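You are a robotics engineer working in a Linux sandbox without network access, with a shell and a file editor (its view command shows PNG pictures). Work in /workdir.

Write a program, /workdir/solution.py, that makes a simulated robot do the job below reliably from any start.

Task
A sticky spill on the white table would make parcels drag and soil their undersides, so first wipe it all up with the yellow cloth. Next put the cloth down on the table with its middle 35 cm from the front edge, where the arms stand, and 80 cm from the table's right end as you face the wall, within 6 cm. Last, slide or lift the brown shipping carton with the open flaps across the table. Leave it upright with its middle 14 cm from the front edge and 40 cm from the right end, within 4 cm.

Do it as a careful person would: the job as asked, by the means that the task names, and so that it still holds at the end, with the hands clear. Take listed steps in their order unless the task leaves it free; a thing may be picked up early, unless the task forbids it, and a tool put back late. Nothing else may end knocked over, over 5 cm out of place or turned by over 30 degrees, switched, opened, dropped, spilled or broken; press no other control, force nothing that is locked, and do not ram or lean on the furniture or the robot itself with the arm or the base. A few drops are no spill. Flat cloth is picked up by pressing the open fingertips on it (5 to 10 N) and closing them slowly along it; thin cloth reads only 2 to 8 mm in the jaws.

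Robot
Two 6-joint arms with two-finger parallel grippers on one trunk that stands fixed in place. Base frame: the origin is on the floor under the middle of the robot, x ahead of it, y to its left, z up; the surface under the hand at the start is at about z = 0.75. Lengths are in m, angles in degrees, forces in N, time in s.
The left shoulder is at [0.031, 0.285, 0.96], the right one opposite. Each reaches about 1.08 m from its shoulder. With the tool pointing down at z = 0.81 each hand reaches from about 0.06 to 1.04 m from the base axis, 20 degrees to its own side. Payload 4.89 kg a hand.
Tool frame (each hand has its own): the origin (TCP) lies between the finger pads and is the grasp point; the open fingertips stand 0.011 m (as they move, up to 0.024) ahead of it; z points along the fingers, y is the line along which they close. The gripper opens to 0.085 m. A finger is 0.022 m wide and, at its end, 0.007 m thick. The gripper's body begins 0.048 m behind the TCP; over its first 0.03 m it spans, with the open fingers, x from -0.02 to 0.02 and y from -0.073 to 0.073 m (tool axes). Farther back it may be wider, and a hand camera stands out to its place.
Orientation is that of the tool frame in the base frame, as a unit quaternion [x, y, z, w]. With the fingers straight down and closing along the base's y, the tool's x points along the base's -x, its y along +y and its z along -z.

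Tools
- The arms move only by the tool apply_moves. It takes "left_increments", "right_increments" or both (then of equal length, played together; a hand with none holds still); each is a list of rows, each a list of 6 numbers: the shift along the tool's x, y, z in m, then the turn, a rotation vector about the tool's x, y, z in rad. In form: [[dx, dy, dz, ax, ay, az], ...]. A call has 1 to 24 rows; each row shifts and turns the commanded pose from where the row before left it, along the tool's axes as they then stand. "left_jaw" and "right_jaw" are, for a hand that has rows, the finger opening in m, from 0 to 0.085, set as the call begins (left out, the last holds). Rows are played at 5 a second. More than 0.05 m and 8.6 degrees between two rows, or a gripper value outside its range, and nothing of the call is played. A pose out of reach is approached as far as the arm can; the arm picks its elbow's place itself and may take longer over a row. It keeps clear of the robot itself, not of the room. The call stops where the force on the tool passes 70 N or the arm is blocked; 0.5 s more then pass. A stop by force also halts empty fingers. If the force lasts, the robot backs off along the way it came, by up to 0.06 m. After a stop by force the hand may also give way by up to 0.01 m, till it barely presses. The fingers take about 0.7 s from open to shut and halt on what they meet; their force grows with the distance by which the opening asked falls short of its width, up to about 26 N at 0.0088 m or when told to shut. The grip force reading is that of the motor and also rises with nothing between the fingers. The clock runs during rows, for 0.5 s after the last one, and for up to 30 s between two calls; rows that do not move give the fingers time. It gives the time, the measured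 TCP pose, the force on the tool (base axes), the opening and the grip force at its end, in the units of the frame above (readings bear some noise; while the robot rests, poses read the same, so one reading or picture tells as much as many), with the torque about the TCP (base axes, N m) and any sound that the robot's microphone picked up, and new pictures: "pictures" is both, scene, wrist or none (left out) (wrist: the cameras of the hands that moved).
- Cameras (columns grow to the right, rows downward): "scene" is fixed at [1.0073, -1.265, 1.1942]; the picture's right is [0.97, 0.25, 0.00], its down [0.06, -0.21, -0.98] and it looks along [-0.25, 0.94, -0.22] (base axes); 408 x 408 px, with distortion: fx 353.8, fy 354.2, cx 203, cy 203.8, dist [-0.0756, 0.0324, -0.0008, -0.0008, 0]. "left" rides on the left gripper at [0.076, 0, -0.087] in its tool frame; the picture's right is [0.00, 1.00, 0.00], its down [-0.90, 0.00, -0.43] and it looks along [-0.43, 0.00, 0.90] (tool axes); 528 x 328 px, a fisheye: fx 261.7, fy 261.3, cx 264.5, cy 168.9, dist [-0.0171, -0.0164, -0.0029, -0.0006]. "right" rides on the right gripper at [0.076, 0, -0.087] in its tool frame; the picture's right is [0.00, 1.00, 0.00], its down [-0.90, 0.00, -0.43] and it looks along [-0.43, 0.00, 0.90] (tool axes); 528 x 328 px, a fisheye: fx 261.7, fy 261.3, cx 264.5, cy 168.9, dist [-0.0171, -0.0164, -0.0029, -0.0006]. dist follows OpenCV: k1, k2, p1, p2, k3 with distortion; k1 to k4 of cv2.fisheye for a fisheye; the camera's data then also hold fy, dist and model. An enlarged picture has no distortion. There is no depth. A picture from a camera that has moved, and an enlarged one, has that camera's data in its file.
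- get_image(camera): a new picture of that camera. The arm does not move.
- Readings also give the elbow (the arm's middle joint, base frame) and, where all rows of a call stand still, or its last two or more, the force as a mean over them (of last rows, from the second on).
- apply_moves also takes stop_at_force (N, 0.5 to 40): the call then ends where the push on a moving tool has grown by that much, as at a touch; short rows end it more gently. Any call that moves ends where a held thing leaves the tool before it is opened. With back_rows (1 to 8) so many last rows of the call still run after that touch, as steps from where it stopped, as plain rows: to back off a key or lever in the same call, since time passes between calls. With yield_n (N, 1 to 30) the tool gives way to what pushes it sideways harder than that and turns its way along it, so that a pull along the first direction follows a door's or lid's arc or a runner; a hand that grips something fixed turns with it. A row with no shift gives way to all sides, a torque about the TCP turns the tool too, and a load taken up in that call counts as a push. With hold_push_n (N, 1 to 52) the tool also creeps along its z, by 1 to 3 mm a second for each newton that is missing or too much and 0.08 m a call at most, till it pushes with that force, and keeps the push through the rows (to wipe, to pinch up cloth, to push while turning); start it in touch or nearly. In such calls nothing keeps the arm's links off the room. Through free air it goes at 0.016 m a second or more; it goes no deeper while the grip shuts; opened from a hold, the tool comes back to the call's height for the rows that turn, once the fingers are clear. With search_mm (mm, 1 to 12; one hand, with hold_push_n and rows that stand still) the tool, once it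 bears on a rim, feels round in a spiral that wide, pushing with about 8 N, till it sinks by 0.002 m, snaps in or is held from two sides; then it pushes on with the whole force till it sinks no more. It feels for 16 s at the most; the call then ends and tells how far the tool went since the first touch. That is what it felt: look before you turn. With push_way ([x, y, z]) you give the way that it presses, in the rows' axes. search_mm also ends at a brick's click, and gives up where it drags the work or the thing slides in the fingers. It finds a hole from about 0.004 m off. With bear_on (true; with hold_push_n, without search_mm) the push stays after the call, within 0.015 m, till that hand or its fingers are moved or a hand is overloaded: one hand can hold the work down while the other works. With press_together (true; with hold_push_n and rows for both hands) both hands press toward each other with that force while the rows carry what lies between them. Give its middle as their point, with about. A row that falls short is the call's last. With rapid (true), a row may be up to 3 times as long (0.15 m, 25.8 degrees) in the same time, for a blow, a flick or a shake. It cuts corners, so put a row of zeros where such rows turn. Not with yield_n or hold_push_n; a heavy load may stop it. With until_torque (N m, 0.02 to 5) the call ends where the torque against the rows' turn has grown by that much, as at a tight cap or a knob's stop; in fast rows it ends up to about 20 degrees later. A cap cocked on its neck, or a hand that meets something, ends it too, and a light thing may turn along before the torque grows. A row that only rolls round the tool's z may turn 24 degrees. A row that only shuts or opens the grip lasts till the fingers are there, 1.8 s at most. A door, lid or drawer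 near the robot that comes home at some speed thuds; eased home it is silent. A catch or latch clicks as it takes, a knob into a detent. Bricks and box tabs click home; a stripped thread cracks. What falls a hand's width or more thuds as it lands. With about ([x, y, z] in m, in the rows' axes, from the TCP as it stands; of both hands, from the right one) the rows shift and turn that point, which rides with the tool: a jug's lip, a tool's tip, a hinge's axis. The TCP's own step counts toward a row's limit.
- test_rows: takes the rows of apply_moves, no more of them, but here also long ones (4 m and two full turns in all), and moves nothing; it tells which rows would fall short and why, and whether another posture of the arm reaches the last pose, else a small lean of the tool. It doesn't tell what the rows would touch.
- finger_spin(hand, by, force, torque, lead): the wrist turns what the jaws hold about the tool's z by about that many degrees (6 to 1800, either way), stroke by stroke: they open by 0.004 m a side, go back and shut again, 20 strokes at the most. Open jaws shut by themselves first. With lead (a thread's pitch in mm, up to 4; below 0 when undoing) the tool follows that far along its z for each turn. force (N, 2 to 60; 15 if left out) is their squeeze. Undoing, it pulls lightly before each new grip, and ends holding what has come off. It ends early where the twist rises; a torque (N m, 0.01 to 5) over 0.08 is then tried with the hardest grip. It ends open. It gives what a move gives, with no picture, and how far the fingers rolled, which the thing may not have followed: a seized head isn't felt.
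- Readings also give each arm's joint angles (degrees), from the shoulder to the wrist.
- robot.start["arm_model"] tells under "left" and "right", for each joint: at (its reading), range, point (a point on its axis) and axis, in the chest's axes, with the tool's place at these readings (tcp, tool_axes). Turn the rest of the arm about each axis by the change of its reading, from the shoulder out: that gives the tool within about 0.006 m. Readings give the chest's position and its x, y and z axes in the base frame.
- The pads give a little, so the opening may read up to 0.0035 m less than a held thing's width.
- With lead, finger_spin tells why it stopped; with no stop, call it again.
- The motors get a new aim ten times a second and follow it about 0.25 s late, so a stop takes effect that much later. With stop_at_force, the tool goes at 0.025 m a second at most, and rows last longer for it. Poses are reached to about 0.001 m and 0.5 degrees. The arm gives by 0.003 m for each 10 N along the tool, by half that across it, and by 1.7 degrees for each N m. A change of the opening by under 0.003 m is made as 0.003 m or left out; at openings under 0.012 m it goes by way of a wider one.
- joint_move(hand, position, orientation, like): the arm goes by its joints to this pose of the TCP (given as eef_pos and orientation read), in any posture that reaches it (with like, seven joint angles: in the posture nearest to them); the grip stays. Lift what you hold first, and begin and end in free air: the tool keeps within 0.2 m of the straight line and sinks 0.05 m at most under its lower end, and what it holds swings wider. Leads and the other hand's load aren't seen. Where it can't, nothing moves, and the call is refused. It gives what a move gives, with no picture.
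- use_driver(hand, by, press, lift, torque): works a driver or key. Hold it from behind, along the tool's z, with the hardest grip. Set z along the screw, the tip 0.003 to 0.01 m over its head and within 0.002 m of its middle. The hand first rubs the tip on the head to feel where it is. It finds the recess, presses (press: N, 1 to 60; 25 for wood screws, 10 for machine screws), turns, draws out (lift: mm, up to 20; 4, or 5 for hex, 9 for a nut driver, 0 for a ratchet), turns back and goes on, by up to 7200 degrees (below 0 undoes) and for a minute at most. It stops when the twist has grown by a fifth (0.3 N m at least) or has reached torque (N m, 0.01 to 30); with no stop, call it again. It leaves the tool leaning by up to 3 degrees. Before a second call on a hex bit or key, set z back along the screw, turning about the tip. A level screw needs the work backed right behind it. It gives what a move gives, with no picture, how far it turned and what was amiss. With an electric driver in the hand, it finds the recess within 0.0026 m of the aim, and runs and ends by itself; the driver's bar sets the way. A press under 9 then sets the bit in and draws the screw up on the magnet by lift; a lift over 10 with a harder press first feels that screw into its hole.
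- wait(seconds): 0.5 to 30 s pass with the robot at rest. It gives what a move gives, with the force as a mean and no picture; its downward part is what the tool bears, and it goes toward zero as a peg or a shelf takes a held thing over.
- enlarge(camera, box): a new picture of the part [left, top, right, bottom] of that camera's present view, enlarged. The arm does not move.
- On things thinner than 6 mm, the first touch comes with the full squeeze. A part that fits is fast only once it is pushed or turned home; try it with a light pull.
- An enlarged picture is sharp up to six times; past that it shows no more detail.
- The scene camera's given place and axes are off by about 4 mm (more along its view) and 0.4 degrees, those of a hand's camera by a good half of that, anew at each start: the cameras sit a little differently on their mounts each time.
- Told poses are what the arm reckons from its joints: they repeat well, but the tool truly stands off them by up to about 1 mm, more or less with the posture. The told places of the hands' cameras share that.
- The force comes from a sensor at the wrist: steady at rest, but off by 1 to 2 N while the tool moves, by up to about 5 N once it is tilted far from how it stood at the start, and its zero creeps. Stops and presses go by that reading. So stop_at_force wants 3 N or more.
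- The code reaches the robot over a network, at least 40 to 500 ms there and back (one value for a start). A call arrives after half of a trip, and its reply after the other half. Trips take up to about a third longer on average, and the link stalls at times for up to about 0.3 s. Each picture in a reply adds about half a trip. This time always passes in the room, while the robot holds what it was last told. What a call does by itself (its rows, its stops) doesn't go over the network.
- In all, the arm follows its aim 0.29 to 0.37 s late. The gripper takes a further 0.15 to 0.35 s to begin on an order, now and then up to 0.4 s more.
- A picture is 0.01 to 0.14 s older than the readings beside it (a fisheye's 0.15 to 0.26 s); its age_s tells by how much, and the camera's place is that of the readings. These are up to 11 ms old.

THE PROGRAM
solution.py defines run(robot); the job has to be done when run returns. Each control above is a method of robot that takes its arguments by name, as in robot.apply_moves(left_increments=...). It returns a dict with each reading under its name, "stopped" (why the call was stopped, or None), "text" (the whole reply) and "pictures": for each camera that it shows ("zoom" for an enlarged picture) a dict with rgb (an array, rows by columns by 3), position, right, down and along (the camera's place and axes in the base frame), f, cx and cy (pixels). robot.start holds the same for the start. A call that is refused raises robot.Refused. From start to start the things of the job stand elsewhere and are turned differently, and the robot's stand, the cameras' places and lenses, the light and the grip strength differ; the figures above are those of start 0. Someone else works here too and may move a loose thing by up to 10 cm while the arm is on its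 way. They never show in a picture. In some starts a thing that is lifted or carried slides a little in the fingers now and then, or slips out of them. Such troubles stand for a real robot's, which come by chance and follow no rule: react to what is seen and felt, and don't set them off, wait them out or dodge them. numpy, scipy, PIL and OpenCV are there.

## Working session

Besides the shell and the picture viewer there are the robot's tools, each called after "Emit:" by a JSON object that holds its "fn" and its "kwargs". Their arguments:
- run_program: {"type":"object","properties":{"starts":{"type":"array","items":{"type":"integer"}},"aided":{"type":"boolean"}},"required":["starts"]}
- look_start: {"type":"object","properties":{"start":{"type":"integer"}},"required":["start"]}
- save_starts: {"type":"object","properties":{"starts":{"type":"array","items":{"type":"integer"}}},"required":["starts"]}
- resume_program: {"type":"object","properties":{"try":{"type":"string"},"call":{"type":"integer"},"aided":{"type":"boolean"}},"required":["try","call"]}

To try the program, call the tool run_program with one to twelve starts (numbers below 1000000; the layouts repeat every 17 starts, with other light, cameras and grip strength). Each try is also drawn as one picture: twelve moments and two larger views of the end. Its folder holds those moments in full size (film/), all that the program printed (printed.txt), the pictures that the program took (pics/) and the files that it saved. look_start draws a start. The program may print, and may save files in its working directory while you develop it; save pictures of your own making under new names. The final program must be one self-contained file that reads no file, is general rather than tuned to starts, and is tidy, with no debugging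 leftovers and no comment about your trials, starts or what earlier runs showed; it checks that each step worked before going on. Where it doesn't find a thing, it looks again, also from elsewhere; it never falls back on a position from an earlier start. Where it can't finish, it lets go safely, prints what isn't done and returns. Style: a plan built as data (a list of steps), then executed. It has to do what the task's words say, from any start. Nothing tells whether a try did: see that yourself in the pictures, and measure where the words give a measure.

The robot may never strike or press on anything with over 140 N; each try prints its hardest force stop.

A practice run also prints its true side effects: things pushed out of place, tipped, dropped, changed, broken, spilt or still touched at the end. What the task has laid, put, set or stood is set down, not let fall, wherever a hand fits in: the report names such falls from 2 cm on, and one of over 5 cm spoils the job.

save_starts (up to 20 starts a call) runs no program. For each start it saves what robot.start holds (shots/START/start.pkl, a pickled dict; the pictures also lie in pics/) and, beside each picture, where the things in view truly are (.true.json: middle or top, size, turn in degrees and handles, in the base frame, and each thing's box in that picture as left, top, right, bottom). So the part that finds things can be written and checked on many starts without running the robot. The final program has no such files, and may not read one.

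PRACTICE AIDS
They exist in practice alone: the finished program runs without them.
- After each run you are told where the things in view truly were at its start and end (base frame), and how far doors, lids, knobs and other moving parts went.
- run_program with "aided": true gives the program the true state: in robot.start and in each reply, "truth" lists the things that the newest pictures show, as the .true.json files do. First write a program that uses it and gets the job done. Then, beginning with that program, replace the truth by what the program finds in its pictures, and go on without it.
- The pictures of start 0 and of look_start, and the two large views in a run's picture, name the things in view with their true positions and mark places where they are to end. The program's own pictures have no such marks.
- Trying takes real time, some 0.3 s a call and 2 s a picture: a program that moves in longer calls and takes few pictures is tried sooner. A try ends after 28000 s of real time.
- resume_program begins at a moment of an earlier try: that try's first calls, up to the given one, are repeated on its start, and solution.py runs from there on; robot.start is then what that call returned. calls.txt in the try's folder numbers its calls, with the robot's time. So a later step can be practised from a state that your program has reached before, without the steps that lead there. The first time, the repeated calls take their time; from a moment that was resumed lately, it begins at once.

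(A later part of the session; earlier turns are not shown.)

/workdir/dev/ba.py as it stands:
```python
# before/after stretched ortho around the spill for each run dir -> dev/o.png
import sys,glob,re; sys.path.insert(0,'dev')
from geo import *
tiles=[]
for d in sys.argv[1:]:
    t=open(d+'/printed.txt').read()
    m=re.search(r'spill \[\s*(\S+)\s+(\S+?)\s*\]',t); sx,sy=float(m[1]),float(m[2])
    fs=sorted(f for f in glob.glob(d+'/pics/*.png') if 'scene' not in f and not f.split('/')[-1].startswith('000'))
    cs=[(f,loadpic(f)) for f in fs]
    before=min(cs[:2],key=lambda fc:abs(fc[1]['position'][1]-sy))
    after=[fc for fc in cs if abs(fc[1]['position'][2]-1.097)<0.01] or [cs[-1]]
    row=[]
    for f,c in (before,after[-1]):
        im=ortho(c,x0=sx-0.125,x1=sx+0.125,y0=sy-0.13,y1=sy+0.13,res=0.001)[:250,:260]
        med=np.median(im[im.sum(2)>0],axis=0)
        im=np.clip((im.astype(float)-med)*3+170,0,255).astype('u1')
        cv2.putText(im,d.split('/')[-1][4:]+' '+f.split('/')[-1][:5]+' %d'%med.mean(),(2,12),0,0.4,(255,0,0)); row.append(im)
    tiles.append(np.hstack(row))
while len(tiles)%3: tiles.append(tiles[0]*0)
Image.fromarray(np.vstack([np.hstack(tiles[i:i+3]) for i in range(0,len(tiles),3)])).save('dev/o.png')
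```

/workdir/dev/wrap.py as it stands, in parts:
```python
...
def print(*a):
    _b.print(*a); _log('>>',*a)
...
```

Emit:
{"fn": "run_program", "kwargs": {"starts": [60019,60020,60021,60022,60023,60024,60025,60026], "aided": false}}

```text
start 60019: the program ran to its end; ended at 261 s after 94 calls; force stops 0; side effects: none; picture: runs/018_start60019/film.png
truly, at the start (base frame, m): polishing cloth middle [0.603, -0.153, 0.751], its own corners [[0.525, -0.079, 0.751], [0.531, -0.226, 0.753], [0.678, -0.224, 0.753], [0.672, -0.077, 0.751]], 100% lying open; white table top top [0.98, 0.37, 0.75], turned -90.0 degrees; mailing carton middle [0.575, 0.314, 0.781], turned 129.0 degrees; table front strip top [0.575, 0.15, 0.75], turned -90.0 degrees; mailing carton left flap middle [0.629, 0.247, 0.843], turned to 7.0 degrees (shut -90.0, open 60.0); mailing carton back flap middle [0.525, 0.274, 0.848], turned to 4.0 degrees (shut -90.0, open 60.0); mailing carton front flap middle [0.626, 0.355, 0.848], turned to 6.0 degrees (shut -90.0, open 60.0); mailing carton right flap middle [0.522, 0.38, 0.843], turned to 5.0 degrees (shut -90.0, open 60.0); postal scale tare button middle [0.744, -0.235, 0.769], slid to -0.0 (shut 0.0, open 0.002); pen middle [0.765, -0.325, 0.755], turned -30.0 degrees; tiny chain bell middle [0.875, 0.267, 0.756], turned to 0.0 degrees (shut 0.0, open 360.0); tiny string bell middle [0.863, 0.404, 0.761], turned to 0.1 degrees (shut 0.0, open 360.0); postal scale middle [0.83, -0.18, 0.759], turned -90.0 degrees
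truly, at the end (base frame, m): polishing cloth middle [0.788, 0.176, 0.758], its own corners [[0.729, 0.195, 0.751], [0.733, 0.148, 0.751], [0.824, 0.146, 0.752], [0.811, 0.221, 0.751]], 38% lying open; white table top top [0.98, 0.37, 0.75], turned -90.0 degrees; mailing carton middle [0.578, -0.231, 0.781], turned 129.0 degrees; table front strip top [0.575, 0.15, 0.75], turned -90.0 degrees; mailing carton back flap middle [0.528, -0.271, 0.848], turned to 4.0 degrees (shut -90.0, open 60.0)
truly, parts that move: mailing carton left flap turns from -90 (shut) to 60 (open) degrees: 7 at the start, 7 to 7 on the way, 7 at the end; mailing carton back flap turns from -90 (shut) to 60 (open) degrees: 4 at the start, 4 to 4 on the way, 4 at the end; mailing carton front flap turns from -90 (shut) to 60 (open) degrees: 6 at the start, 6 to 6 on the way, 6 at the end; mailing carton right flap turns from -90 (shut) to 60 (open) degrees: 5 at the start, -0.4 to 5 on the way, -0.3 at the end; postal scale tare button slides from 0 (shut) to 2 (open) mm: -0 at the start, -0 to -0 on the way, -0 at the end; tiny chain bell turns from 0 (shut) to 360 (open) degrees: 0 at the start, 0 to 0 on the way, 0 at the end; tiny string bell turns from 0 (shut) to 360 (open) degrees: 0.1 at the start, 0.1 to 0.1 on the way, 0.1 at the end; small chain bell turns from 0 (shut) to 360 (open) degrees: -0.2 at the start, -0.2 to -0.2 on the way, -0.2 at the end
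table corner [ 0.434 -0.629], cloth [ 0.6  -0.15], spill [0.618 0.052], carton [  0.574   0.311 129.   ]
find the things: done
pick up the cloth: done
stains left: 0.0 cm2
wipe up the spill: done
cloth at [0.354 0.8  ] from the front edge and right end
put the cloth down: done
stains left: 0.0 cm2
see that the table is clean: done
carton at [0.137 0.941] from the front edge and right end
carton at [0.142 0.401] from the front edge and right end
slide the carton: done
cloth at [0.353 0.8  ] from the front edge and right end
see that the cloth is still in place: done
clear the hands: done
The job is done.

start 60020: the program ran to its end; ended at 262 s after 93 calls; force stops 0; side effects: none; picture: runs/018_start60020/film.png
truly, at the start (base frame, m): polishing cloth middle [0.603, -0.203, 0.751], its own corners [[0.525, -0.129, 0.751], [0.531, -0.276, 0.753], [0.678, -0.274, 0.753], [0.672, -0.127, 0.751]], 100% lying open; white table top top [0.98, 0.32, 0.75], turned -90.0 degrees; mailing carton middle [0.533, 0.184, 0.781], turned -153.0 degrees; table front strip top [0.575, 0.1, 0.75], turned -90.0 degrees; mailing carton back flap middle [0.563, 0.127, 0.848], turned to 4.0 degrees (shut -90.0, open 60.0); mailing carton front flap middle [0.503, 0.242, 0.848], turned to 6.0 degrees (shut -90.0, open 60.0); mailing carton right flap middle [0.458, 0.145, 0.843], turned to 5.0 degrees (shut -90.0, open 60.0); mailing carton left flap middle [0.609, 0.223, 0.843], turned to 7.0 degrees (shut -90.0, open 60.0); postal scale tare button middle [0.744, -0.285, 0.769], slid to -0.0 (shut 0.0, open 0.002); pen middle [0.765, -0.375, 0.755], turned -30.0 degrees; packing card middle [0.78, -0.51, 0.75], turned -93.0 degrees; postal scale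 middle [0.83, -0.23, 0.759], turned -90.0 degrees; fragile stamp middle [0.8, -0.625, 0.786], turned -82.0 degrees; ink pad lid middle [0.9, -0.615, 0.761], turned -90.0 degrees
truly, at the end (base frame, m): polishing cloth middle [0.789, 0.121, 0.759], its own corners [[0.727, 0.113, 0.751], [0.767, 0.088, 0.751], [0.843, 0.111, 0.751], [0.826, 0.136, 0.761]], 28% lying open; white table top top [0.98, 0.32, 0.75], turned -90.0 degrees; mailing carton middle [0.579, -0.28, 0.781], turned -154.0 degrees; table front strip top [0.575, 0.1, 0.75], turned -90.0 degrees; mailing carton right flap middle [0.505, -0.316, 0.844], turned to -0.1 degrees (shut -90.0, open 60.0); mailing carton back flap middle [0.607, -0.338, 0.848], turned to 4.1 degrees (shut -90.0, open 60.0)
truly, parts that move: mailing carton back flap turns from -90 (shut) to 60 (open) degrees: 4 at the start, 4 to 4.1 on the way, 4.1 at the end; mailing carton front flap turns from -90 (shut) to 60 (open) degrees: 6 at the start, 6 to 6 on the way, 6 at the end; mailing carton right flap turns from -90 (shut) to 60 (open) degrees: 5 at the start, -0.3 to 5 on the way, -0.1 at the end; mailing carton left flap turns from -90 (shut) to 60 (open) degrees: 7 at the start, 7 to 7.4 on the way, 7.4 at the end; postal scale tare button slides from 0 (shut) to 2 (open) mm: -0 at the start, -0 to -0 on the way, -0 at the end; tiny chain bell turns from 0 (shut) to 360 (open) degrees: 0 at the start, 0 to 0 on the way, 0 at the end; medium chain bell turns from 0 (shut) to 360 (open) degrees: -1.3 at the start, -1.3 to -1.3 on the way, -1.3 at the end; large chain bell turns from 0 (shut) to 360 (open) degrees: 0.3 at the start, 0.3 to 0.3 on the way, 0.3 at the end
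table corner [ 0.435 -0.679], cloth [ 0.602 -0.203], spill [ 0.621 -0.003], carton [ 0.527  0.182 25.5  ]
find the things: done
pick up the cloth: done
stains left: 0.0 cm2
wipe up the spill: done
cloth at [0.34  0.799] from the front edge and right end
put the cloth down: done
stains left: 0.0 cm2
see that the table is clean: done
carton at [0.088 0.862] from the front edge and right end
carton at [0.147 0.404] from the front edge and right end
slide the carton: done
cloth at [0.34  0.798] from the front edge and right end
see that the cloth is still in place: done
clear the hands: done
The job is done.

start 60021: the program ran to its end; ended at 227 s after 94 calls; force stops 0; side effects: none; picture: runs/018_start60021/film.png
truly, at the start (base frame, m): polishing cloth middle [0.603, -0.153, 0.751], its own corners [[0.525, -0.079, 0.751], [0.531, -0.226, 0.753], [0.678, -0.224, 0.753], [0.672, -0.077, 0.751]], 100% lying open; white table top top [0.98, 0.37, 0.75], turned -90.0 degrees; mailing carton middle [0.584, 0.429, 0.781], turned 28.0 degrees; table front strip top [0.575, 0.15, 0.75], turned -90.0 degrees; mailing carton front flap middle [0.614, 0.371, 0.848], turned to 6.0 degrees (shut -90.0, open 60.0); mailing carton left flap middle [0.508, 0.389, 0.843], turned to 7.0 degrees (shut -90.0, open 60.0); mailing carton right flap middle [0.659, 0.468, 0.843], turned to 5.0 degrees (shut -90.0, open 60.0); mailing carton back flap middle [0.554, 0.486, 0.848], turned to 4.0 degrees (shut -90.0, open 60.0); postal scale tare button middle [0.744, -0.235, 0.769], slid to -0.0 (shut 0.0, open 0.002); tiny chain bell middle [0.875, 0.267, 0.756], turned to 0.0 degrees (shut 0.0, open 360.0); tiny string bell middle [0.863, 0.404, 0.761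], turned to 0.1 degrees (shut 0.0, open 360.0); postal scale middle [0.83, -0.18, 0.759], turned -90.0 degrees; pen middle [0.765, -0.325, 0.755], turned -30.0 degrees
truly, at the end (base frame, m): polishing cloth middle [0.786, 0.173, 0.757], its own corners [[0.764, 0.19, 0.756], [0.746, 0.131, 0.751], [0.832, 0.141, 0.751], [0.842, 0.196, 0.752]], 44% lying open; white table top top [0.98, 0.37, 0.75], turned -90.0 degrees; mailing carton middle [0.584, -0.234, 0.781], turned 27.0 degrees; table front strip top [0.575, 0.15, 0.75], turned -90.0 degrees; mailing carton left flap middle [0.508, -0.272, 0.843], turned to 7.0 degrees (shut -90.0, open 60.0)
truly, parts that move: mailing carton front flap turns from -90 (shut) to 60 (open) degrees: 6 at the start, 6 to 6 on the way, 6 at the end; mailing carton left flap turns from -90 (shut) to 60 (open) degrees: 7 at the start, 7 to 7 on the way, 7 at the end; mailing carton right flap turns from -90 (shut) to 60 (open) degrees: 5 at the start, 5 to 5 on the way, 5 at the end; mailing carton back flap turns from -90 (shut) to 60 (open) degrees: 4 at the start, 0.1 to 4 on the way, 0.1 at the end; postal scale tare button slides from 0 (shut) to 2 (open) mm: -0 at the start, -0 to -0 on the way, -0 at the end; tiny chain bell turns from 0 (shut) to 360 (open) degrees: 0 at the start, 0 to 0 on the way, 0 at the end; tiny string bell turns from 0 (shut) to 360 (open) degrees: 0.1 at the start, 0.1 to 0.1 on the way, 0.1 at the end; medium chain bell turns from 0 (shut) to 360 (open) degrees: -1.3 at the start, -1.3 to -1.3 on the way, -1.3 at the end
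table corner [ 0.442 -0.633], cloth [ 0.607 -0.154], spill [0.625 0.047], carton [ 0.587  0.43  27.5  ]
find the things: done
pick up the cloth: done
stains left: 0.0 cm2
wipe up the spill: done
cloth at [0.342 0.806] from the front edge and right end
put the cloth down: done
stains left: 0.0 cm2
see that the table is clean: done
carton at [0.143 1.06 ] from the front edge and right end
carton at [0.15  0.394] from the front edge and right end
slide the carton: done
cloth at [0.342 0.806] from the front edge and right end
see that the cloth is still in place: done
clear the hands: done
The job is done.

start 60022: the program ran to its end; ended at 233 s after 94 calls; force stops 0; side effects: none; picture: runs/018_start60022/film.png
truly, at the start (base frame, m): polishing cloth middle [0.553, -0.203, 0.751], its own corners [[0.475, -0.129, 0.751], [0.481, -0.276, 0.753], [0.628, -0.274, 0.753], [0.622, -0.127, 0.751]], 100% lying open; white table top top [0.93, 0.32, 0.75], turned -90.0 degrees; mailing carton middle [0.638, 0.331, 0.781], turned -160.0 degrees; table front strip top [0.525, 0.1, 0.75], turned -90.0 degrees; mailing carton back flap middle [0.66, 0.271, 0.848], turned to 4.0 degrees (shut -90.0, open 60.0); mailing carton right flap middle [0.558, 0.302, 0.843], turned to 5.0 degrees (shut -90.0, open 60.0); mailing carton left flap middle [0.719, 0.36, 0.843], turned to 7.0 degrees (shut -90.0, open 60.0); mailing carton front flap middle [0.616, 0.392, 0.848], turned to 6.0 degrees (shut -90.0, open 60.0); postal scale tare button middle [0.694, -0.285, 0.769], slid to -0.0 (shut 0.0, open 0.002); pen middle [0.715, -0.375, 0.755], turned -30.0 degrees; postal scale middle [0.78, -0.23, 0.759], turned -90.0 degrees; packing card middle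 [0.73, -0.51, 0.75], turned -93.0 degrees; tiny chain bell middle [0.825, 0.217, 0.756], turned to 0.0 degrees (shut 0.0, open 360.0); tiny string bell middle [0.813, 0.354, 0.761], turned to 0.1 degrees (shut 0.0, open 360.0); small chain bell middle [0.876, 0.119, 0.756], turned to -0.2 degrees (shut 0.0, open 360.0); fragile stamp middle [0.75, -0.625, 0.786], turned -82.0 degrees
truly, at the end (base frame, m): polishing cloth middle [0.734, 0.098, 0.76], its own corners [[0.674, 0.135, 0.752], [0.703, 0.083, 0.753], [0.747, 0.046, 0.754], [0.786, 0.122, 0.751]], 38% lying open; white table top top [0.93, 0.32, 0.75], turned -90.0 degrees; mailing carton middle [0.526, -0.287, 0.781], turned -161.0 degrees; table front strip top [0.525, 0.1, 0.75], turned -90.0 degrees; mailing carton right flap middle [0.446, -0.315, 0.843], turned to 5.0 degrees (shut -90.0, open 60.0); mailing carton back flap middle [0.547, -0.348, 0.848], turned to 4.4 degrees (shut -90.0, open 60.0)
truly, parts that move: mailing carton back flap turns from -90 (shut) to 60 (open) degrees: 4 at the start, 4 to 4.4 on the way, 4.4 at the end; mailing carton right flap turns from -90 (shut) to 60 (open) degrees: 5 at the start, 5 to 5 on the way, 5 at the end; mailing carton left flap turns from -90 (shut) to 60 (open) degrees: 7 at the start, 7 to 7 on the way, 7 at the end; mailing carton front flap turns from -90 (shut) to 60 (open) degrees: 6 at the start, -0 to 6 on the way, 0.7 at the end; postal scale tare button slides from 0 (shut) to 2 (open) mm: -0 at the start, -0 to -0 on the way, -0 at the end; tiny chain bell turns from 0 (shut) to 360 (open) degrees: 0 at the start, 0 to 0 on the way, 0 at the end; tiny string bell turns from 0 (shut) to 360 (open) degrees: 0.1 at the start,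 0.1 to 0.1 on the way, 0.1 at the end; small chain bell turns from 0 (shut) to 360 (open) degrees: -0.2 at the start, -0.2 to -0.2 on the way, -0.2 at the end
table corner [ 0.386 -0.687], cloth [ 0.55  -0.207], spill [ 0.568 -0.006], carton [ 0.634  0.332 21.5  ]
find the things: done
pick up the cloth: done
stains left: 0.0 cm2
wipe up the spill: done
cloth at [0.341 0.788] from the front edge and right end
put the cloth down: done
stains left: 0.0 cm2
see that the table is clean: done
carton at [0.249 1.02 ] from the front edge and right end
carton at [0.14  0.396] from the front edge and right end
slide the carton: done
cloth at [0.341 0.789] from the front edge and right end
see that the cloth is still in place: done
clear the hands: done
The job is done.

start 60023: the program ran to its end; ended at 246 s after 99 calls; force stops 0; side effects: none; picture: runs/018_start60023/film.png
truly, at the start (base frame, m): polishing cloth middle [0.653, -0.203, 0.751], its own corners [[0.575, -0.129, 0.751], [0.581, -0.276, 0.753], [0.728, -0.274, 0.753], [0.722, -0.127, 0.751]], 100% lying open; white table top top [1.03, 0.32, 0.75], turned -90.0 degrees; mailing carton middle [0.716, 0.492, 0.781], turned 84.0 degrees; table front strip top [0.625, 0.1, 0.75], turned -90.0 degrees; postal scale tare button middle [0.794, -0.285, 0.769], slid to -0.0 (shut 0.0, open 0.002); pen middle [0.815, -0.375, 0.755], turned -30.0 degrees; mailing carton left flap middle [0.708, 0.407, 0.843], turned to 7.0 degrees (shut -90.0, open 60.0); postal scale middle [0.88, -0.23, 0.759], turned -90.0 degrees; mailing carton back flap middle [0.652, 0.498, 0.848], turned to 4.0 degrees (shut -90.0, open 60.0); packing card middle [0.83, -0.51, 0.75], turned -93.0 degrees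; mailing carton front flap middle [0.781, 0.485, 0.848], turned to 6.0 degrees (shut -90.0, open 60.0); fragile stamp middle [0.85, -0.625, 0.786], turned -82.0 degrees
truly, at the end (base frame, m): polishing cloth middle [0.845, 0.128, 0.757], its own corners [[0.831, 0.166, 0.751], [0.798, 0.093, 0.751], [0.895, 0.084, 0.751], [0.894, 0.152, 0.751]], 39% lying open; white table top top [1.03, 0.32, 0.75], turned -90.0 degrees; mailing carton middle [0.625, -0.287, 0.781], turned 83.0 degrees; table front strip top [0.625, 0.1, 0.75], turned -90.0 degrees; mailing carton left flap middle [0.615, -0.373, 0.843], turned to 7.1 degrees (shut -90.0, open 60.0); mailing carton back flap middle [0.561, -0.28, 0.848], turned to 4.0 degrees (shut -90.0, open 60.0)
truly, parts that move: postal scale tare button slides from 0 (shut) to 2 (open) mm: -0 at the start, -0 to -0 on the way, -0 at the end; mailing carton left flap turns from -90 (shut) to 60 (open) degrees: 7 at the start, 7 to 7.1 on the way, 7.1 at the end; mailing carton back flap turns from -90 (shut) to 60 (open) degrees: 4 at the start, 4 to 4 on the way, 4 at the end; mailing carton front flap turns from -90 (shut) to 60 (open) degrees: 6 at the start, 6 to 6 on the way, 6 at the end; tiny chain bell turns from 0 (shut) to 360 (open) degrees: 0 at the start, 0 to 0 on the way, 0 at the end; mailing carton right flap turns from -90 (shut) to 60 (open) degrees: 5 at the start, -0 to 5 on the way, 0.4 at the end; tiny string bell turns from 0 (shut) to 360 (open) degrees: 0.1 at the start, 0.1 to 0.1 on the way, 0.1 at the end; medium chain bell turns from 0 (shut) to 360 (open) degrees: -1.3 at the start, -1.3 to -1.3 on the way, -1.3 at the end
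table corner [ 0.49  -0.682], cloth [ 0.654 -0.205], spill [ 0.672 -0.005], carton [ 0.716  0.487 83.5  ]
find the things: done
pick up the cloth: done
stains left: 0.0 cm2
wipe up the spill: done
cloth at [0.36  0.813] from the front edge and right end
put the cloth down: done
stains left: 0.0 cm2
see that the table is clean: done
carton at [0.228 1.175] from the front edge and right end
carton at [0.136 0.395] from the front edge and right end
slide the carton: done
cloth at [0.36  0.813] from the front edge and right end
see that the cloth is still in place: done
clear the hands: done
The job is done.

start 60024: the program ran to its end; ended at 268 s after 99 calls; force stops 0; side effects: none; picture: runs/018_start60024/film.png
truly, at the start (base frame, m): polishing cloth middle [0.603, -0.203, 0.751], its own corners [[0.525, -0.129, 0.751], [0.531, -0.276, 0.753], [0.678, -0.274, 0.753], [0.672, -0.127, 0.751]], 100% lying open; white table top top [0.98, 0.32, 0.75], turned -90.0 degrees; mailing carton middle [0.67, 0.44, 0.781], turned 155.0 degrees; table front strip top [0.575, 0.1, 0.75], turned -90.0 degrees; mailing carton back flap middle [0.643, 0.382, 0.848], turned to 4.0 degrees (shut -90.0, open 60.0); mailing carton right flap middle [0.593, 0.475, 0.843], turned to 5.0 degrees (shut -90.0, open 60.0); mailing carton left flap middle [0.748, 0.404, 0.843], turned to 7.0 degrees (shut -90.0, open 60.0); mailing carton front flap middle [0.697, 0.499, 0.848], turned to 6.0 degrees (shut -90.0, open 60.0); postal scale tare button middle [0.744, -0.285, 0.769], slid to -0.0 (shut 0.0, open 0.002); pen middle [0.765, -0.375, 0.755], turned -30.0 degrees; postal scale middle [0.83, -0.23, 0.759], turned -90.0 degrees; tiny string bell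 middle [0.863, 0.354, 0.761], turned to 0.1 degrees (shut 0.0, open 360.0); packing card middle [0.78, -0.51, 0.75], turned -93.0 degrees; tiny chain bell middle [0.875, 0.217, 0.756], turned to 0.0 degrees (shut 0.0, open 360.0)
truly, at the end (base frame, m): polishing cloth middle [0.79, 0.124, 0.758], its own corners [[0.774, 0.158, 0.751], [0.734, 0.098, 0.751], [0.851, 0.113, 0.751], [0.813, 0.152, 0.751]], 34% lying open; white table top top [0.98, 0.32, 0.75], turned -90.0 degrees; mailing carton middle [0.582, -0.291, 0.781], turned 154.0 degrees; table front strip top [0.575, 0.1, 0.75], turned -90.0 degrees; mailing carton back flap middle [0.553, -0.348, 0.848], turned to 4.1 degrees (shut -90.0, open 60.0)
truly, parts that move: mailing carton back flap turns from -90 (shut) to 60 (open) degrees: 4 at the start, 4 to 4.1 on the way, 4.1 at the end; mailing carton right flap turns from -90 (shut) to 60 (open) degrees: 5 at the start, -0.1 to 5 on the way, 0.1 at the end; mailing carton left flap turns from -90 (shut) to 60 (open) degrees: 7 at the start, 7 to 7.1 on the way, 7.1 at the end; mailing carton front flap turns from -90 (shut) to 60 (open) degrees: 6 at the start, 6 to 6 on the way, 6 at the end; postal scale tare button slides from 0 (shut) to 2 (open) mm: -0 at the start, -0 to -0 on the way, -0 at the end; tiny string bell turns from 0 (shut) to 360 (open) degrees: 0.1 at the start, 0.1 to 0.1 on the way, 0.1 at the end; tiny chain bell turns from 0 (shut) to 360 (open) degrees: 0 at the start, 0 to 0 on the way, 0 at the end; small chain bell turns from 0 (shut) to 360 (open) degrees: -0.2 at the start, -0.2 to -0.2 on the way, -0.2 at the end
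table corner [ 0.434 -0.684], cloth [ 0.6   -0.205], spill [ 0.618 -0.005], carton [  0.674   0.435 155.5  ]
find the things: done
pick up the cloth: done
stains left: 0.0 cm2
wipe up the spill: done
cloth at [0.353 0.805] from the front edge and right end
put the cloth down: done
stains left: 0.0 cm2
see that the table is clean: done
carton at [0.232 1.124] from the front edge and right end
carton at [0.149 0.393] from the front edge and right end
slide the carton: done
cloth at [0.353 0.805] from the front edge and right end
see that the cloth is still in place: done
clear the hands: done
The job is done.

start 60025: the program ran to its end; ended at 262 s after 93 calls; force stops 0; side effects: none; picture: runs/018_start60025/film.png
truly, at the start (base frame, m): polishing cloth middle [0.603, -0.152, 0.751], its own corners [[0.525, -0.079, 0.751], [0.531, -0.226, 0.753], [0.678, -0.224, 0.753], [0.672, -0.076, 0.751]], 100% lying open; white table top top [0.98, 0.37, 0.75], turned -90.0 degrees; mailing carton middle [0.538, 0.281, 0.781], turned 125.0 degrees; table front strip top [0.575, 0.15, 0.75], turned -90.0 degrees; mailing carton back flap middle [0.485, 0.244, 0.848], turned to 4.0 degrees (shut -90.0, open 60.0); mailing carton left flap middle [0.587, 0.211, 0.843], turned to 7.0 degrees (shut -90.0, open 60.0); mailing carton front flap middle [0.591, 0.318, 0.848], turned to 6.0 degrees (shut -90.0, open 60.0); mailing carton right flap middle [0.49, 0.35, 0.843], turned to 5.0 degrees (shut -90.0, open 60.0); postal scale tare button middle [0.744, -0.235, 0.769], slid to -0.0 (shut 0.0, open 0.002); pen middle [0.765, -0.325, 0.755], turned -30.0 degrees; postal scale middle [0.83, -0.18, 0.759], turned -90.0 degrees; tiny chain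 bell middle [0.875, 0.267, 0.756], turned to 0.0 degrees (shut 0.0, open 360.0)
truly, at the end (base frame, m): polishing cloth middle [0.791, 0.167, 0.76], its own corners [[0.758, 0.196, 0.751], [0.736, 0.139, 0.751], [0.834, 0.165, 0.758], [0.815, 0.19, 0.752]], 26% lying open; white table top top [0.98, 0.37, 0.75], turned -90.0 degrees; mailing carton middle [0.581, -0.237, 0.781], turned 126.0 degrees; table front strip top [0.575, 0.15, 0.75], turned -90.0 degrees; mailing carton back flap middle [0.529, -0.274, 0.848], turned to 4.0 degrees (shut -90.0, open 60.0)
truly, parts that move: mailing carton back flap turns from -90 (shut) to 60 (open) degrees: 4 at the start, 4 to 4 on the way, 4 at the end; mailing carton left flap turns from -90 (shut) to 60 (open) degrees: 7 at the start, 7 to 7.2 on the way, 7.2 at the end; mailing carton front flap turns from -90 (shut) to 60 (open) degrees: 6 at the start, 6 to 6 on the way, 6 at the end; mailing carton right flap turns from -90 (shut) to 60 (open) degrees: 5 at the start, -0.3 to 5 on the way, -0.1 at the end; postal scale tare button slides from 0 (shut) to 2 (open) mm: -0 at the start, -0 to -0 on the way, -0 at the end; tiny chain bell turns from 0 (shut) to 360 (open) degrees: 0 at the start, 0 to 0 on the way, 0 at the end; small chain bell turns from 0 (shut) to 360 (open) degrees: -0.2 at the start, -0.2 to -0.2 on the way, -0.2 at the end; medium chain bell turns from 0 (shut) to 360 (open) degrees: -1.3 at the start, -1.3 to -1.3 on the way, -1.3 at the end
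table corner [ 0.433 -0.637], cloth [ 0.6   -0.157], spill [0.619 0.045], carton [  0.539   0.279 125.   ]
find the things: done
pick up the cloth: done
stains left: 0.0 cm2
wipe up the spill: done
cloth at [0.358 0.809] from the front edge and right end
put the cloth down: done
stains left: 0.0 cm2
see that the table is clean: done
carton at [0.098 0.92 ] from the front edge and right end
carton at [0.145 0.395] from the front edge and right end
slide the carton: done
cloth at [0.359 0.809] from the front edge and right end
see that the cloth is still in place: done
clear the hands: done
The job is done.

start 60026: the program ran to its end; ended at 217 s after 92 calls; force stops 0; side effects: none; picture: runs/018_start60026/film.png
truly, at the start (base frame, m): polishing cloth middle [0.603, -0.252, 0.751], its own corners [[0.525, -0.179, 0.751], [0.531, -0.326, 0.753], [0.678, -0.324, 0.753], [0.672, -0.176, 0.751]], 100% lying open; white table top top [0.98, 0.27, 0.75], turned -90.0 degrees; mailing carton middle [0.542, 0.486, 0.781], turned 85.0 degrees; table front strip top [0.575, 0.05, 0.75], turned -90.0 degrees; mailing carton left flap middle [0.534, 0.401, 0.843], turned to 7.0 degrees (shut -90.0, open 60.0); mailing carton back flap middle [0.478, 0.492, 0.848], turned to 4.0 degrees (shut -90.0, open 60.0); mailing carton front flap middle [0.607, 0.48, 0.848], turned to 6.0 degrees (shut -90.0, open 60.0); postal scale tare button middle [0.744, -0.335, 0.769], slid to -0.0 (shut 0.0, open 0.002); pen middle [0.765, -0.425, 0.755], turned -30.0 degrees; mailing carton right flap middle [0.55, 0.57, 0.843], turned to 5.0 degrees (shut -90.0, open 60.0); postal scale middle [0.83, -0.28, 0.759], turned -90.0 degrees; tiny string bell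 middle [0.863, 0.305, 0.761], turned to 0.1 degrees (shut 0.0, open 360.0); tiny chain bell middle [0.875, 0.167, 0.756], turned to 0.0 degrees (shut 0.0, open 360.0)
truly, at the end (base frame, m): polishing cloth middle [0.792, 0.068, 0.757], its own corners [[0.775, 0.11, 0.751], [0.74, 0.046, 0.751], [0.845, 0.064, 0.751], [0.837, 0.107, 0.751]], 37% lying open; white table top top [0.98, 0.27, 0.75], turned -90.0 degrees; mailing carton middle [0.577, -0.334, 0.781], turned 85.0 degrees; table front strip top [0.575, 0.05, 0.75], turned -90.0 degrees; mailing carton left flap middle [0.569, -0.419, 0.843], turned to 7.0 degrees (shut -90.0, open 60.0); mailing carton back flap middle [0.513, -0.328, 0.848], turned to 4.0 degrees (shut -90.0, open 60.0); mailing carton front flap middle [0.642, -0.34, 0.848], turned to 6.0 degrees (shut -90.0, open 60.0)
truly, parts that move: mailing carton left flap turns from -90 (shut) to 60 (open) degrees: 7 at the start, 7 to 7 on the way, 7 at the end; mailing carton back flap turns from -90 (shut) to 60 (open) degrees: 4 at the start, 4 to 4 on the way, 4 at the end; mailing carton front flap turns from -90 (shut) to 60 (open) degrees: 6 at the start, 6 to 6 on the way, 6 at the end; postal scale tare button slides from 0 (shut) to 2 (open) mm: -0 at the start, -0 to -0 on the way, -0 at the end; mailing carton right flap turns from -90 (shut) to 60 (open) degrees: 5 at the start, -0.1 to 5 on the way, 0.2 at the end; tiny string bell turns from 0 (shut) to 360 (open) degrees: 0.1 at the start, 0.1 to 0.1 on the way, 0.1 at the end; tiny chain bell turns from 0 (shut) to 360 (open) degrees: 0 at the start, 0 to 0 on the way, 0 at the end; medium chain bell turns from 0 (shut) to 360 (open) degrees: -1.3 at the start, -1.3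 to -1.3 on the way, -1.3 at the end
table corner [ 0.439 -0.73 ], cloth [ 0.603 -0.254], spill [ 0.621 -0.043], carton [ 0.537  0.476 84.5  ]
find the things: done
pick up the cloth: done
stains left: 0.0 cm2
wipe up the spill: done
cloth at [0.357 0.797] from the front edge and right end
put the cloth down: done
stains left: 0.0 cm2
see that the table is clean: done
carton at [0.105 1.212] from the front edge and right end
carton at [0.14  0.393] from the front edge and right end
slide the carton: done
cloth at [0.356 0.797] from the front edge and right end
see that the cloth is still in place: done
clear the hands: done
The job is done.
```

```bash
cd /workdir && python dev/ba.py runs/018_* && python - <<'E'
import numpy as np
off={9:(.05,.1),10:(.05,.05),11:(.05,.1),12:(0,.05),13:(.1,.05),14:(.05,.05),15:(.05,.1),16:(.05,0)}
end={60019:((.788,.176),(.578,-.231)),60020:((.789,.121),(.579,-.28)),60021:((.786,.173),(.584,-.234)),60022:((.734,.098),(.526,-.287)),
60023:((.845,.128),(.625,-.287)),60024:((.79,.124),(.582,-.291)),60025:((.791,.167),(.581,-.237)),60026:((.792,.068),(.577,-.334))}
for s,(c,b) in end.items():
    o=np.array(off[s%17])
    print(s,s%17,'cloth miss %.1f cm'%(100*np.linalg.norm(np.array(c)-o-(.74,.07))),'carton miss %.1f cm'%(100*np.linalg.norm(np.array(b)-o-(.53,-.33))))
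E
ls runs/018_start60019 runs/018_start60019/film
```

```text
60019 9 cloth miss 0.6 cm carton miss 0.2 cm
60020 10 cloth miss 0.1 cm carton miss 0.1 cm
60021 11 cloth miss 0.5 cm carton miss 0.6 cm
60022 12 cloth miss 2.3 cm carton miss 0.8 cm
60023 13 cloth miss 0.9 cm carton miss 0.9 cm
60024 14 cloth miss 0.4 cm carton miss 1.1 cm
60025 15 cloth miss 0.3 cm carton miss 0.7 cm
60026 16 cloth miss 0.3 cm carton miss 0.5 cm
runs/018_start60019:
calls.txt
film
film.png
pics
printed.txt
solution.py

runs/018_start60019/film:
00_0s.png
01_17s.png
02_40s.png
03_58s.png
04_74s.png
05_95s.png
06_107s.png
07_136s.png
08_163s.png
09_195s.png
10_231s.png
11_261s.png
```

View /workdir/dev/o.png

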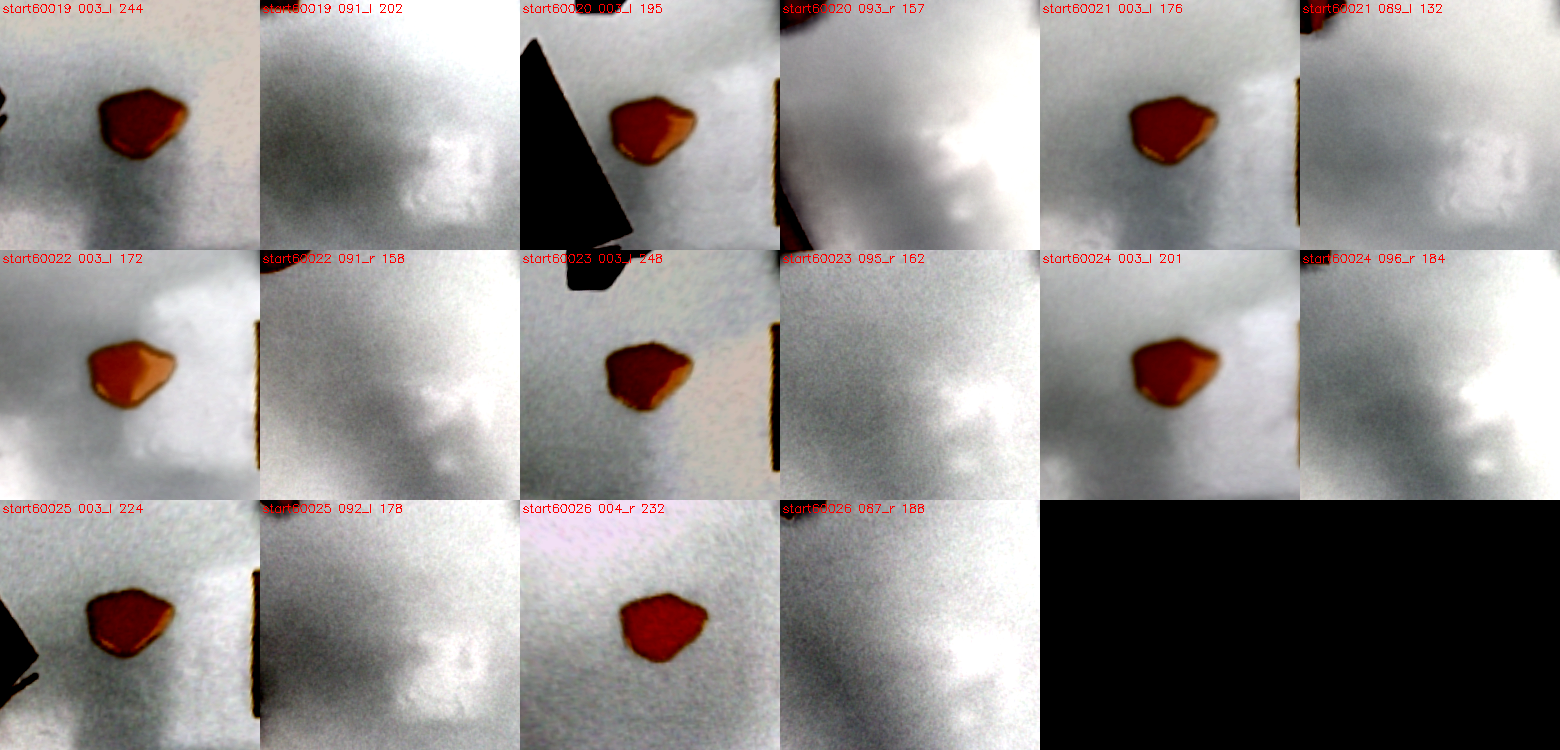

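View /workdir/runs/018_start60022/film.png

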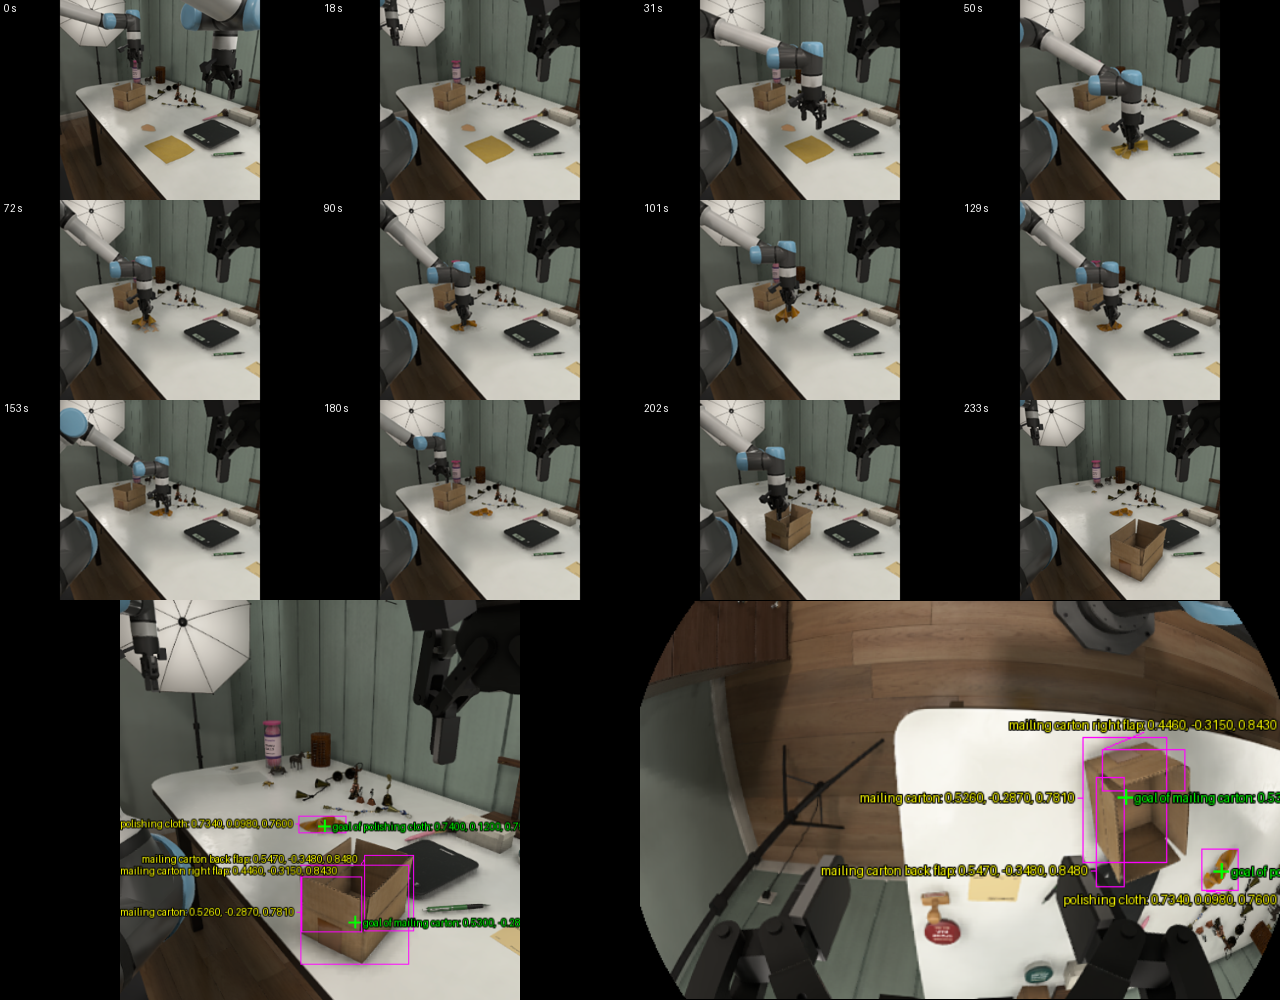

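```bash
cd /workdir && cat dev/ba.py; ls runs/018_start60019/pics; cat runs/018_start60019/pics/091_left.json
```

```text
# before/after stretched ortho around the spill for each run dir -> dev/o.png
import sys,glob,re; sys.path.insert(0,'dev')
from geo import *
tiles=[]
for d in sys.argv[1:]:
    t=open(d+'/printed.txt').read()
    m=re.search(r'spill \[\s*(\S+)\s+(\S+?)\s*\]',t); sx,sy=float(m[1]),float(m[2])
    fs=sorted(f for f in glob.glob(d+'/pics/*.png') if 'scene' not in f and not f.split('/')[-1].startswith('000'))
    cs=[(f,loadpic(f)) for f in fs]
    before=min(cs[:2],key=lambda fc:abs(fc[1]['position'][1]-sy))
    after=[fc for fc in cs if abs(fc[1]['position'][2]-1.097)<0.01] or [cs[-1]]
    row=[]
    for f,c in (before,after[-1]):
        im=ortho(c,x0=sx-0.125,x1=sx+0.125,y0=sy-0.13,y1=sy+0.13,res=0.001)[:250,:260]
        med=np.median(im[im.sum(2)>0],axis=0)
        im=np.clip((im.astype(float)-med)*3+170,0,255).astype('u1')
        cv2.putText(im,d.split('/')[-1][4:]+' '+f.split('/')[-1][:5]+' %d'%med.mean(),(2,12),0,0.4,(255,0,0)); row.append(im)
    tiles.append(np.hstack(row))
while len(tiles)%3: tiles.append(tiles[0]*0)
Image.fromarray(np.vstack([np.hstack(tiles[i:i+3]) for i in range(0,len(tiles),3)])).save('dev/o.png')
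000_left.json
000_left.png
000_right.json
000_right.png
000_scene.json
000_scene.png
003_left.json
003_left.png
004_right.json
004_right.png
009_left.json
009_left.png
011_left.json
011_left.png
016_right.json
016_right.png
020_left.json
020_left.png
024_left.json
024_left.png
039_left.json
039_left.png
047_left.json
047_left.png
063_left.json
063_left.png
076_left.json
076_left.png
080_left.json
080_left.png
089_left.json
089_left.png
091_left.json
091_left.png
095_right.json
095_right.png
099_left.json
099_left.png
101_left.json
101_left.png
120_right.json
120_right.png
123_left.json
123_left.png
{"position": [0.5446, 0.0493, 1.0978], "right": [-0.0009, 1.0, 0.0021], "down": [0.903, -0.0, 0.4297], "along": [0.4297, 0.0022, -0.903], "f": 261.7, "cx": 264.5, "cy": 168.9, "fy": 261.3, "dist": [-0.0171, -0.0164, -0.0029, -0.0006], "model": "fisheye", "age_s": 0.199}
```

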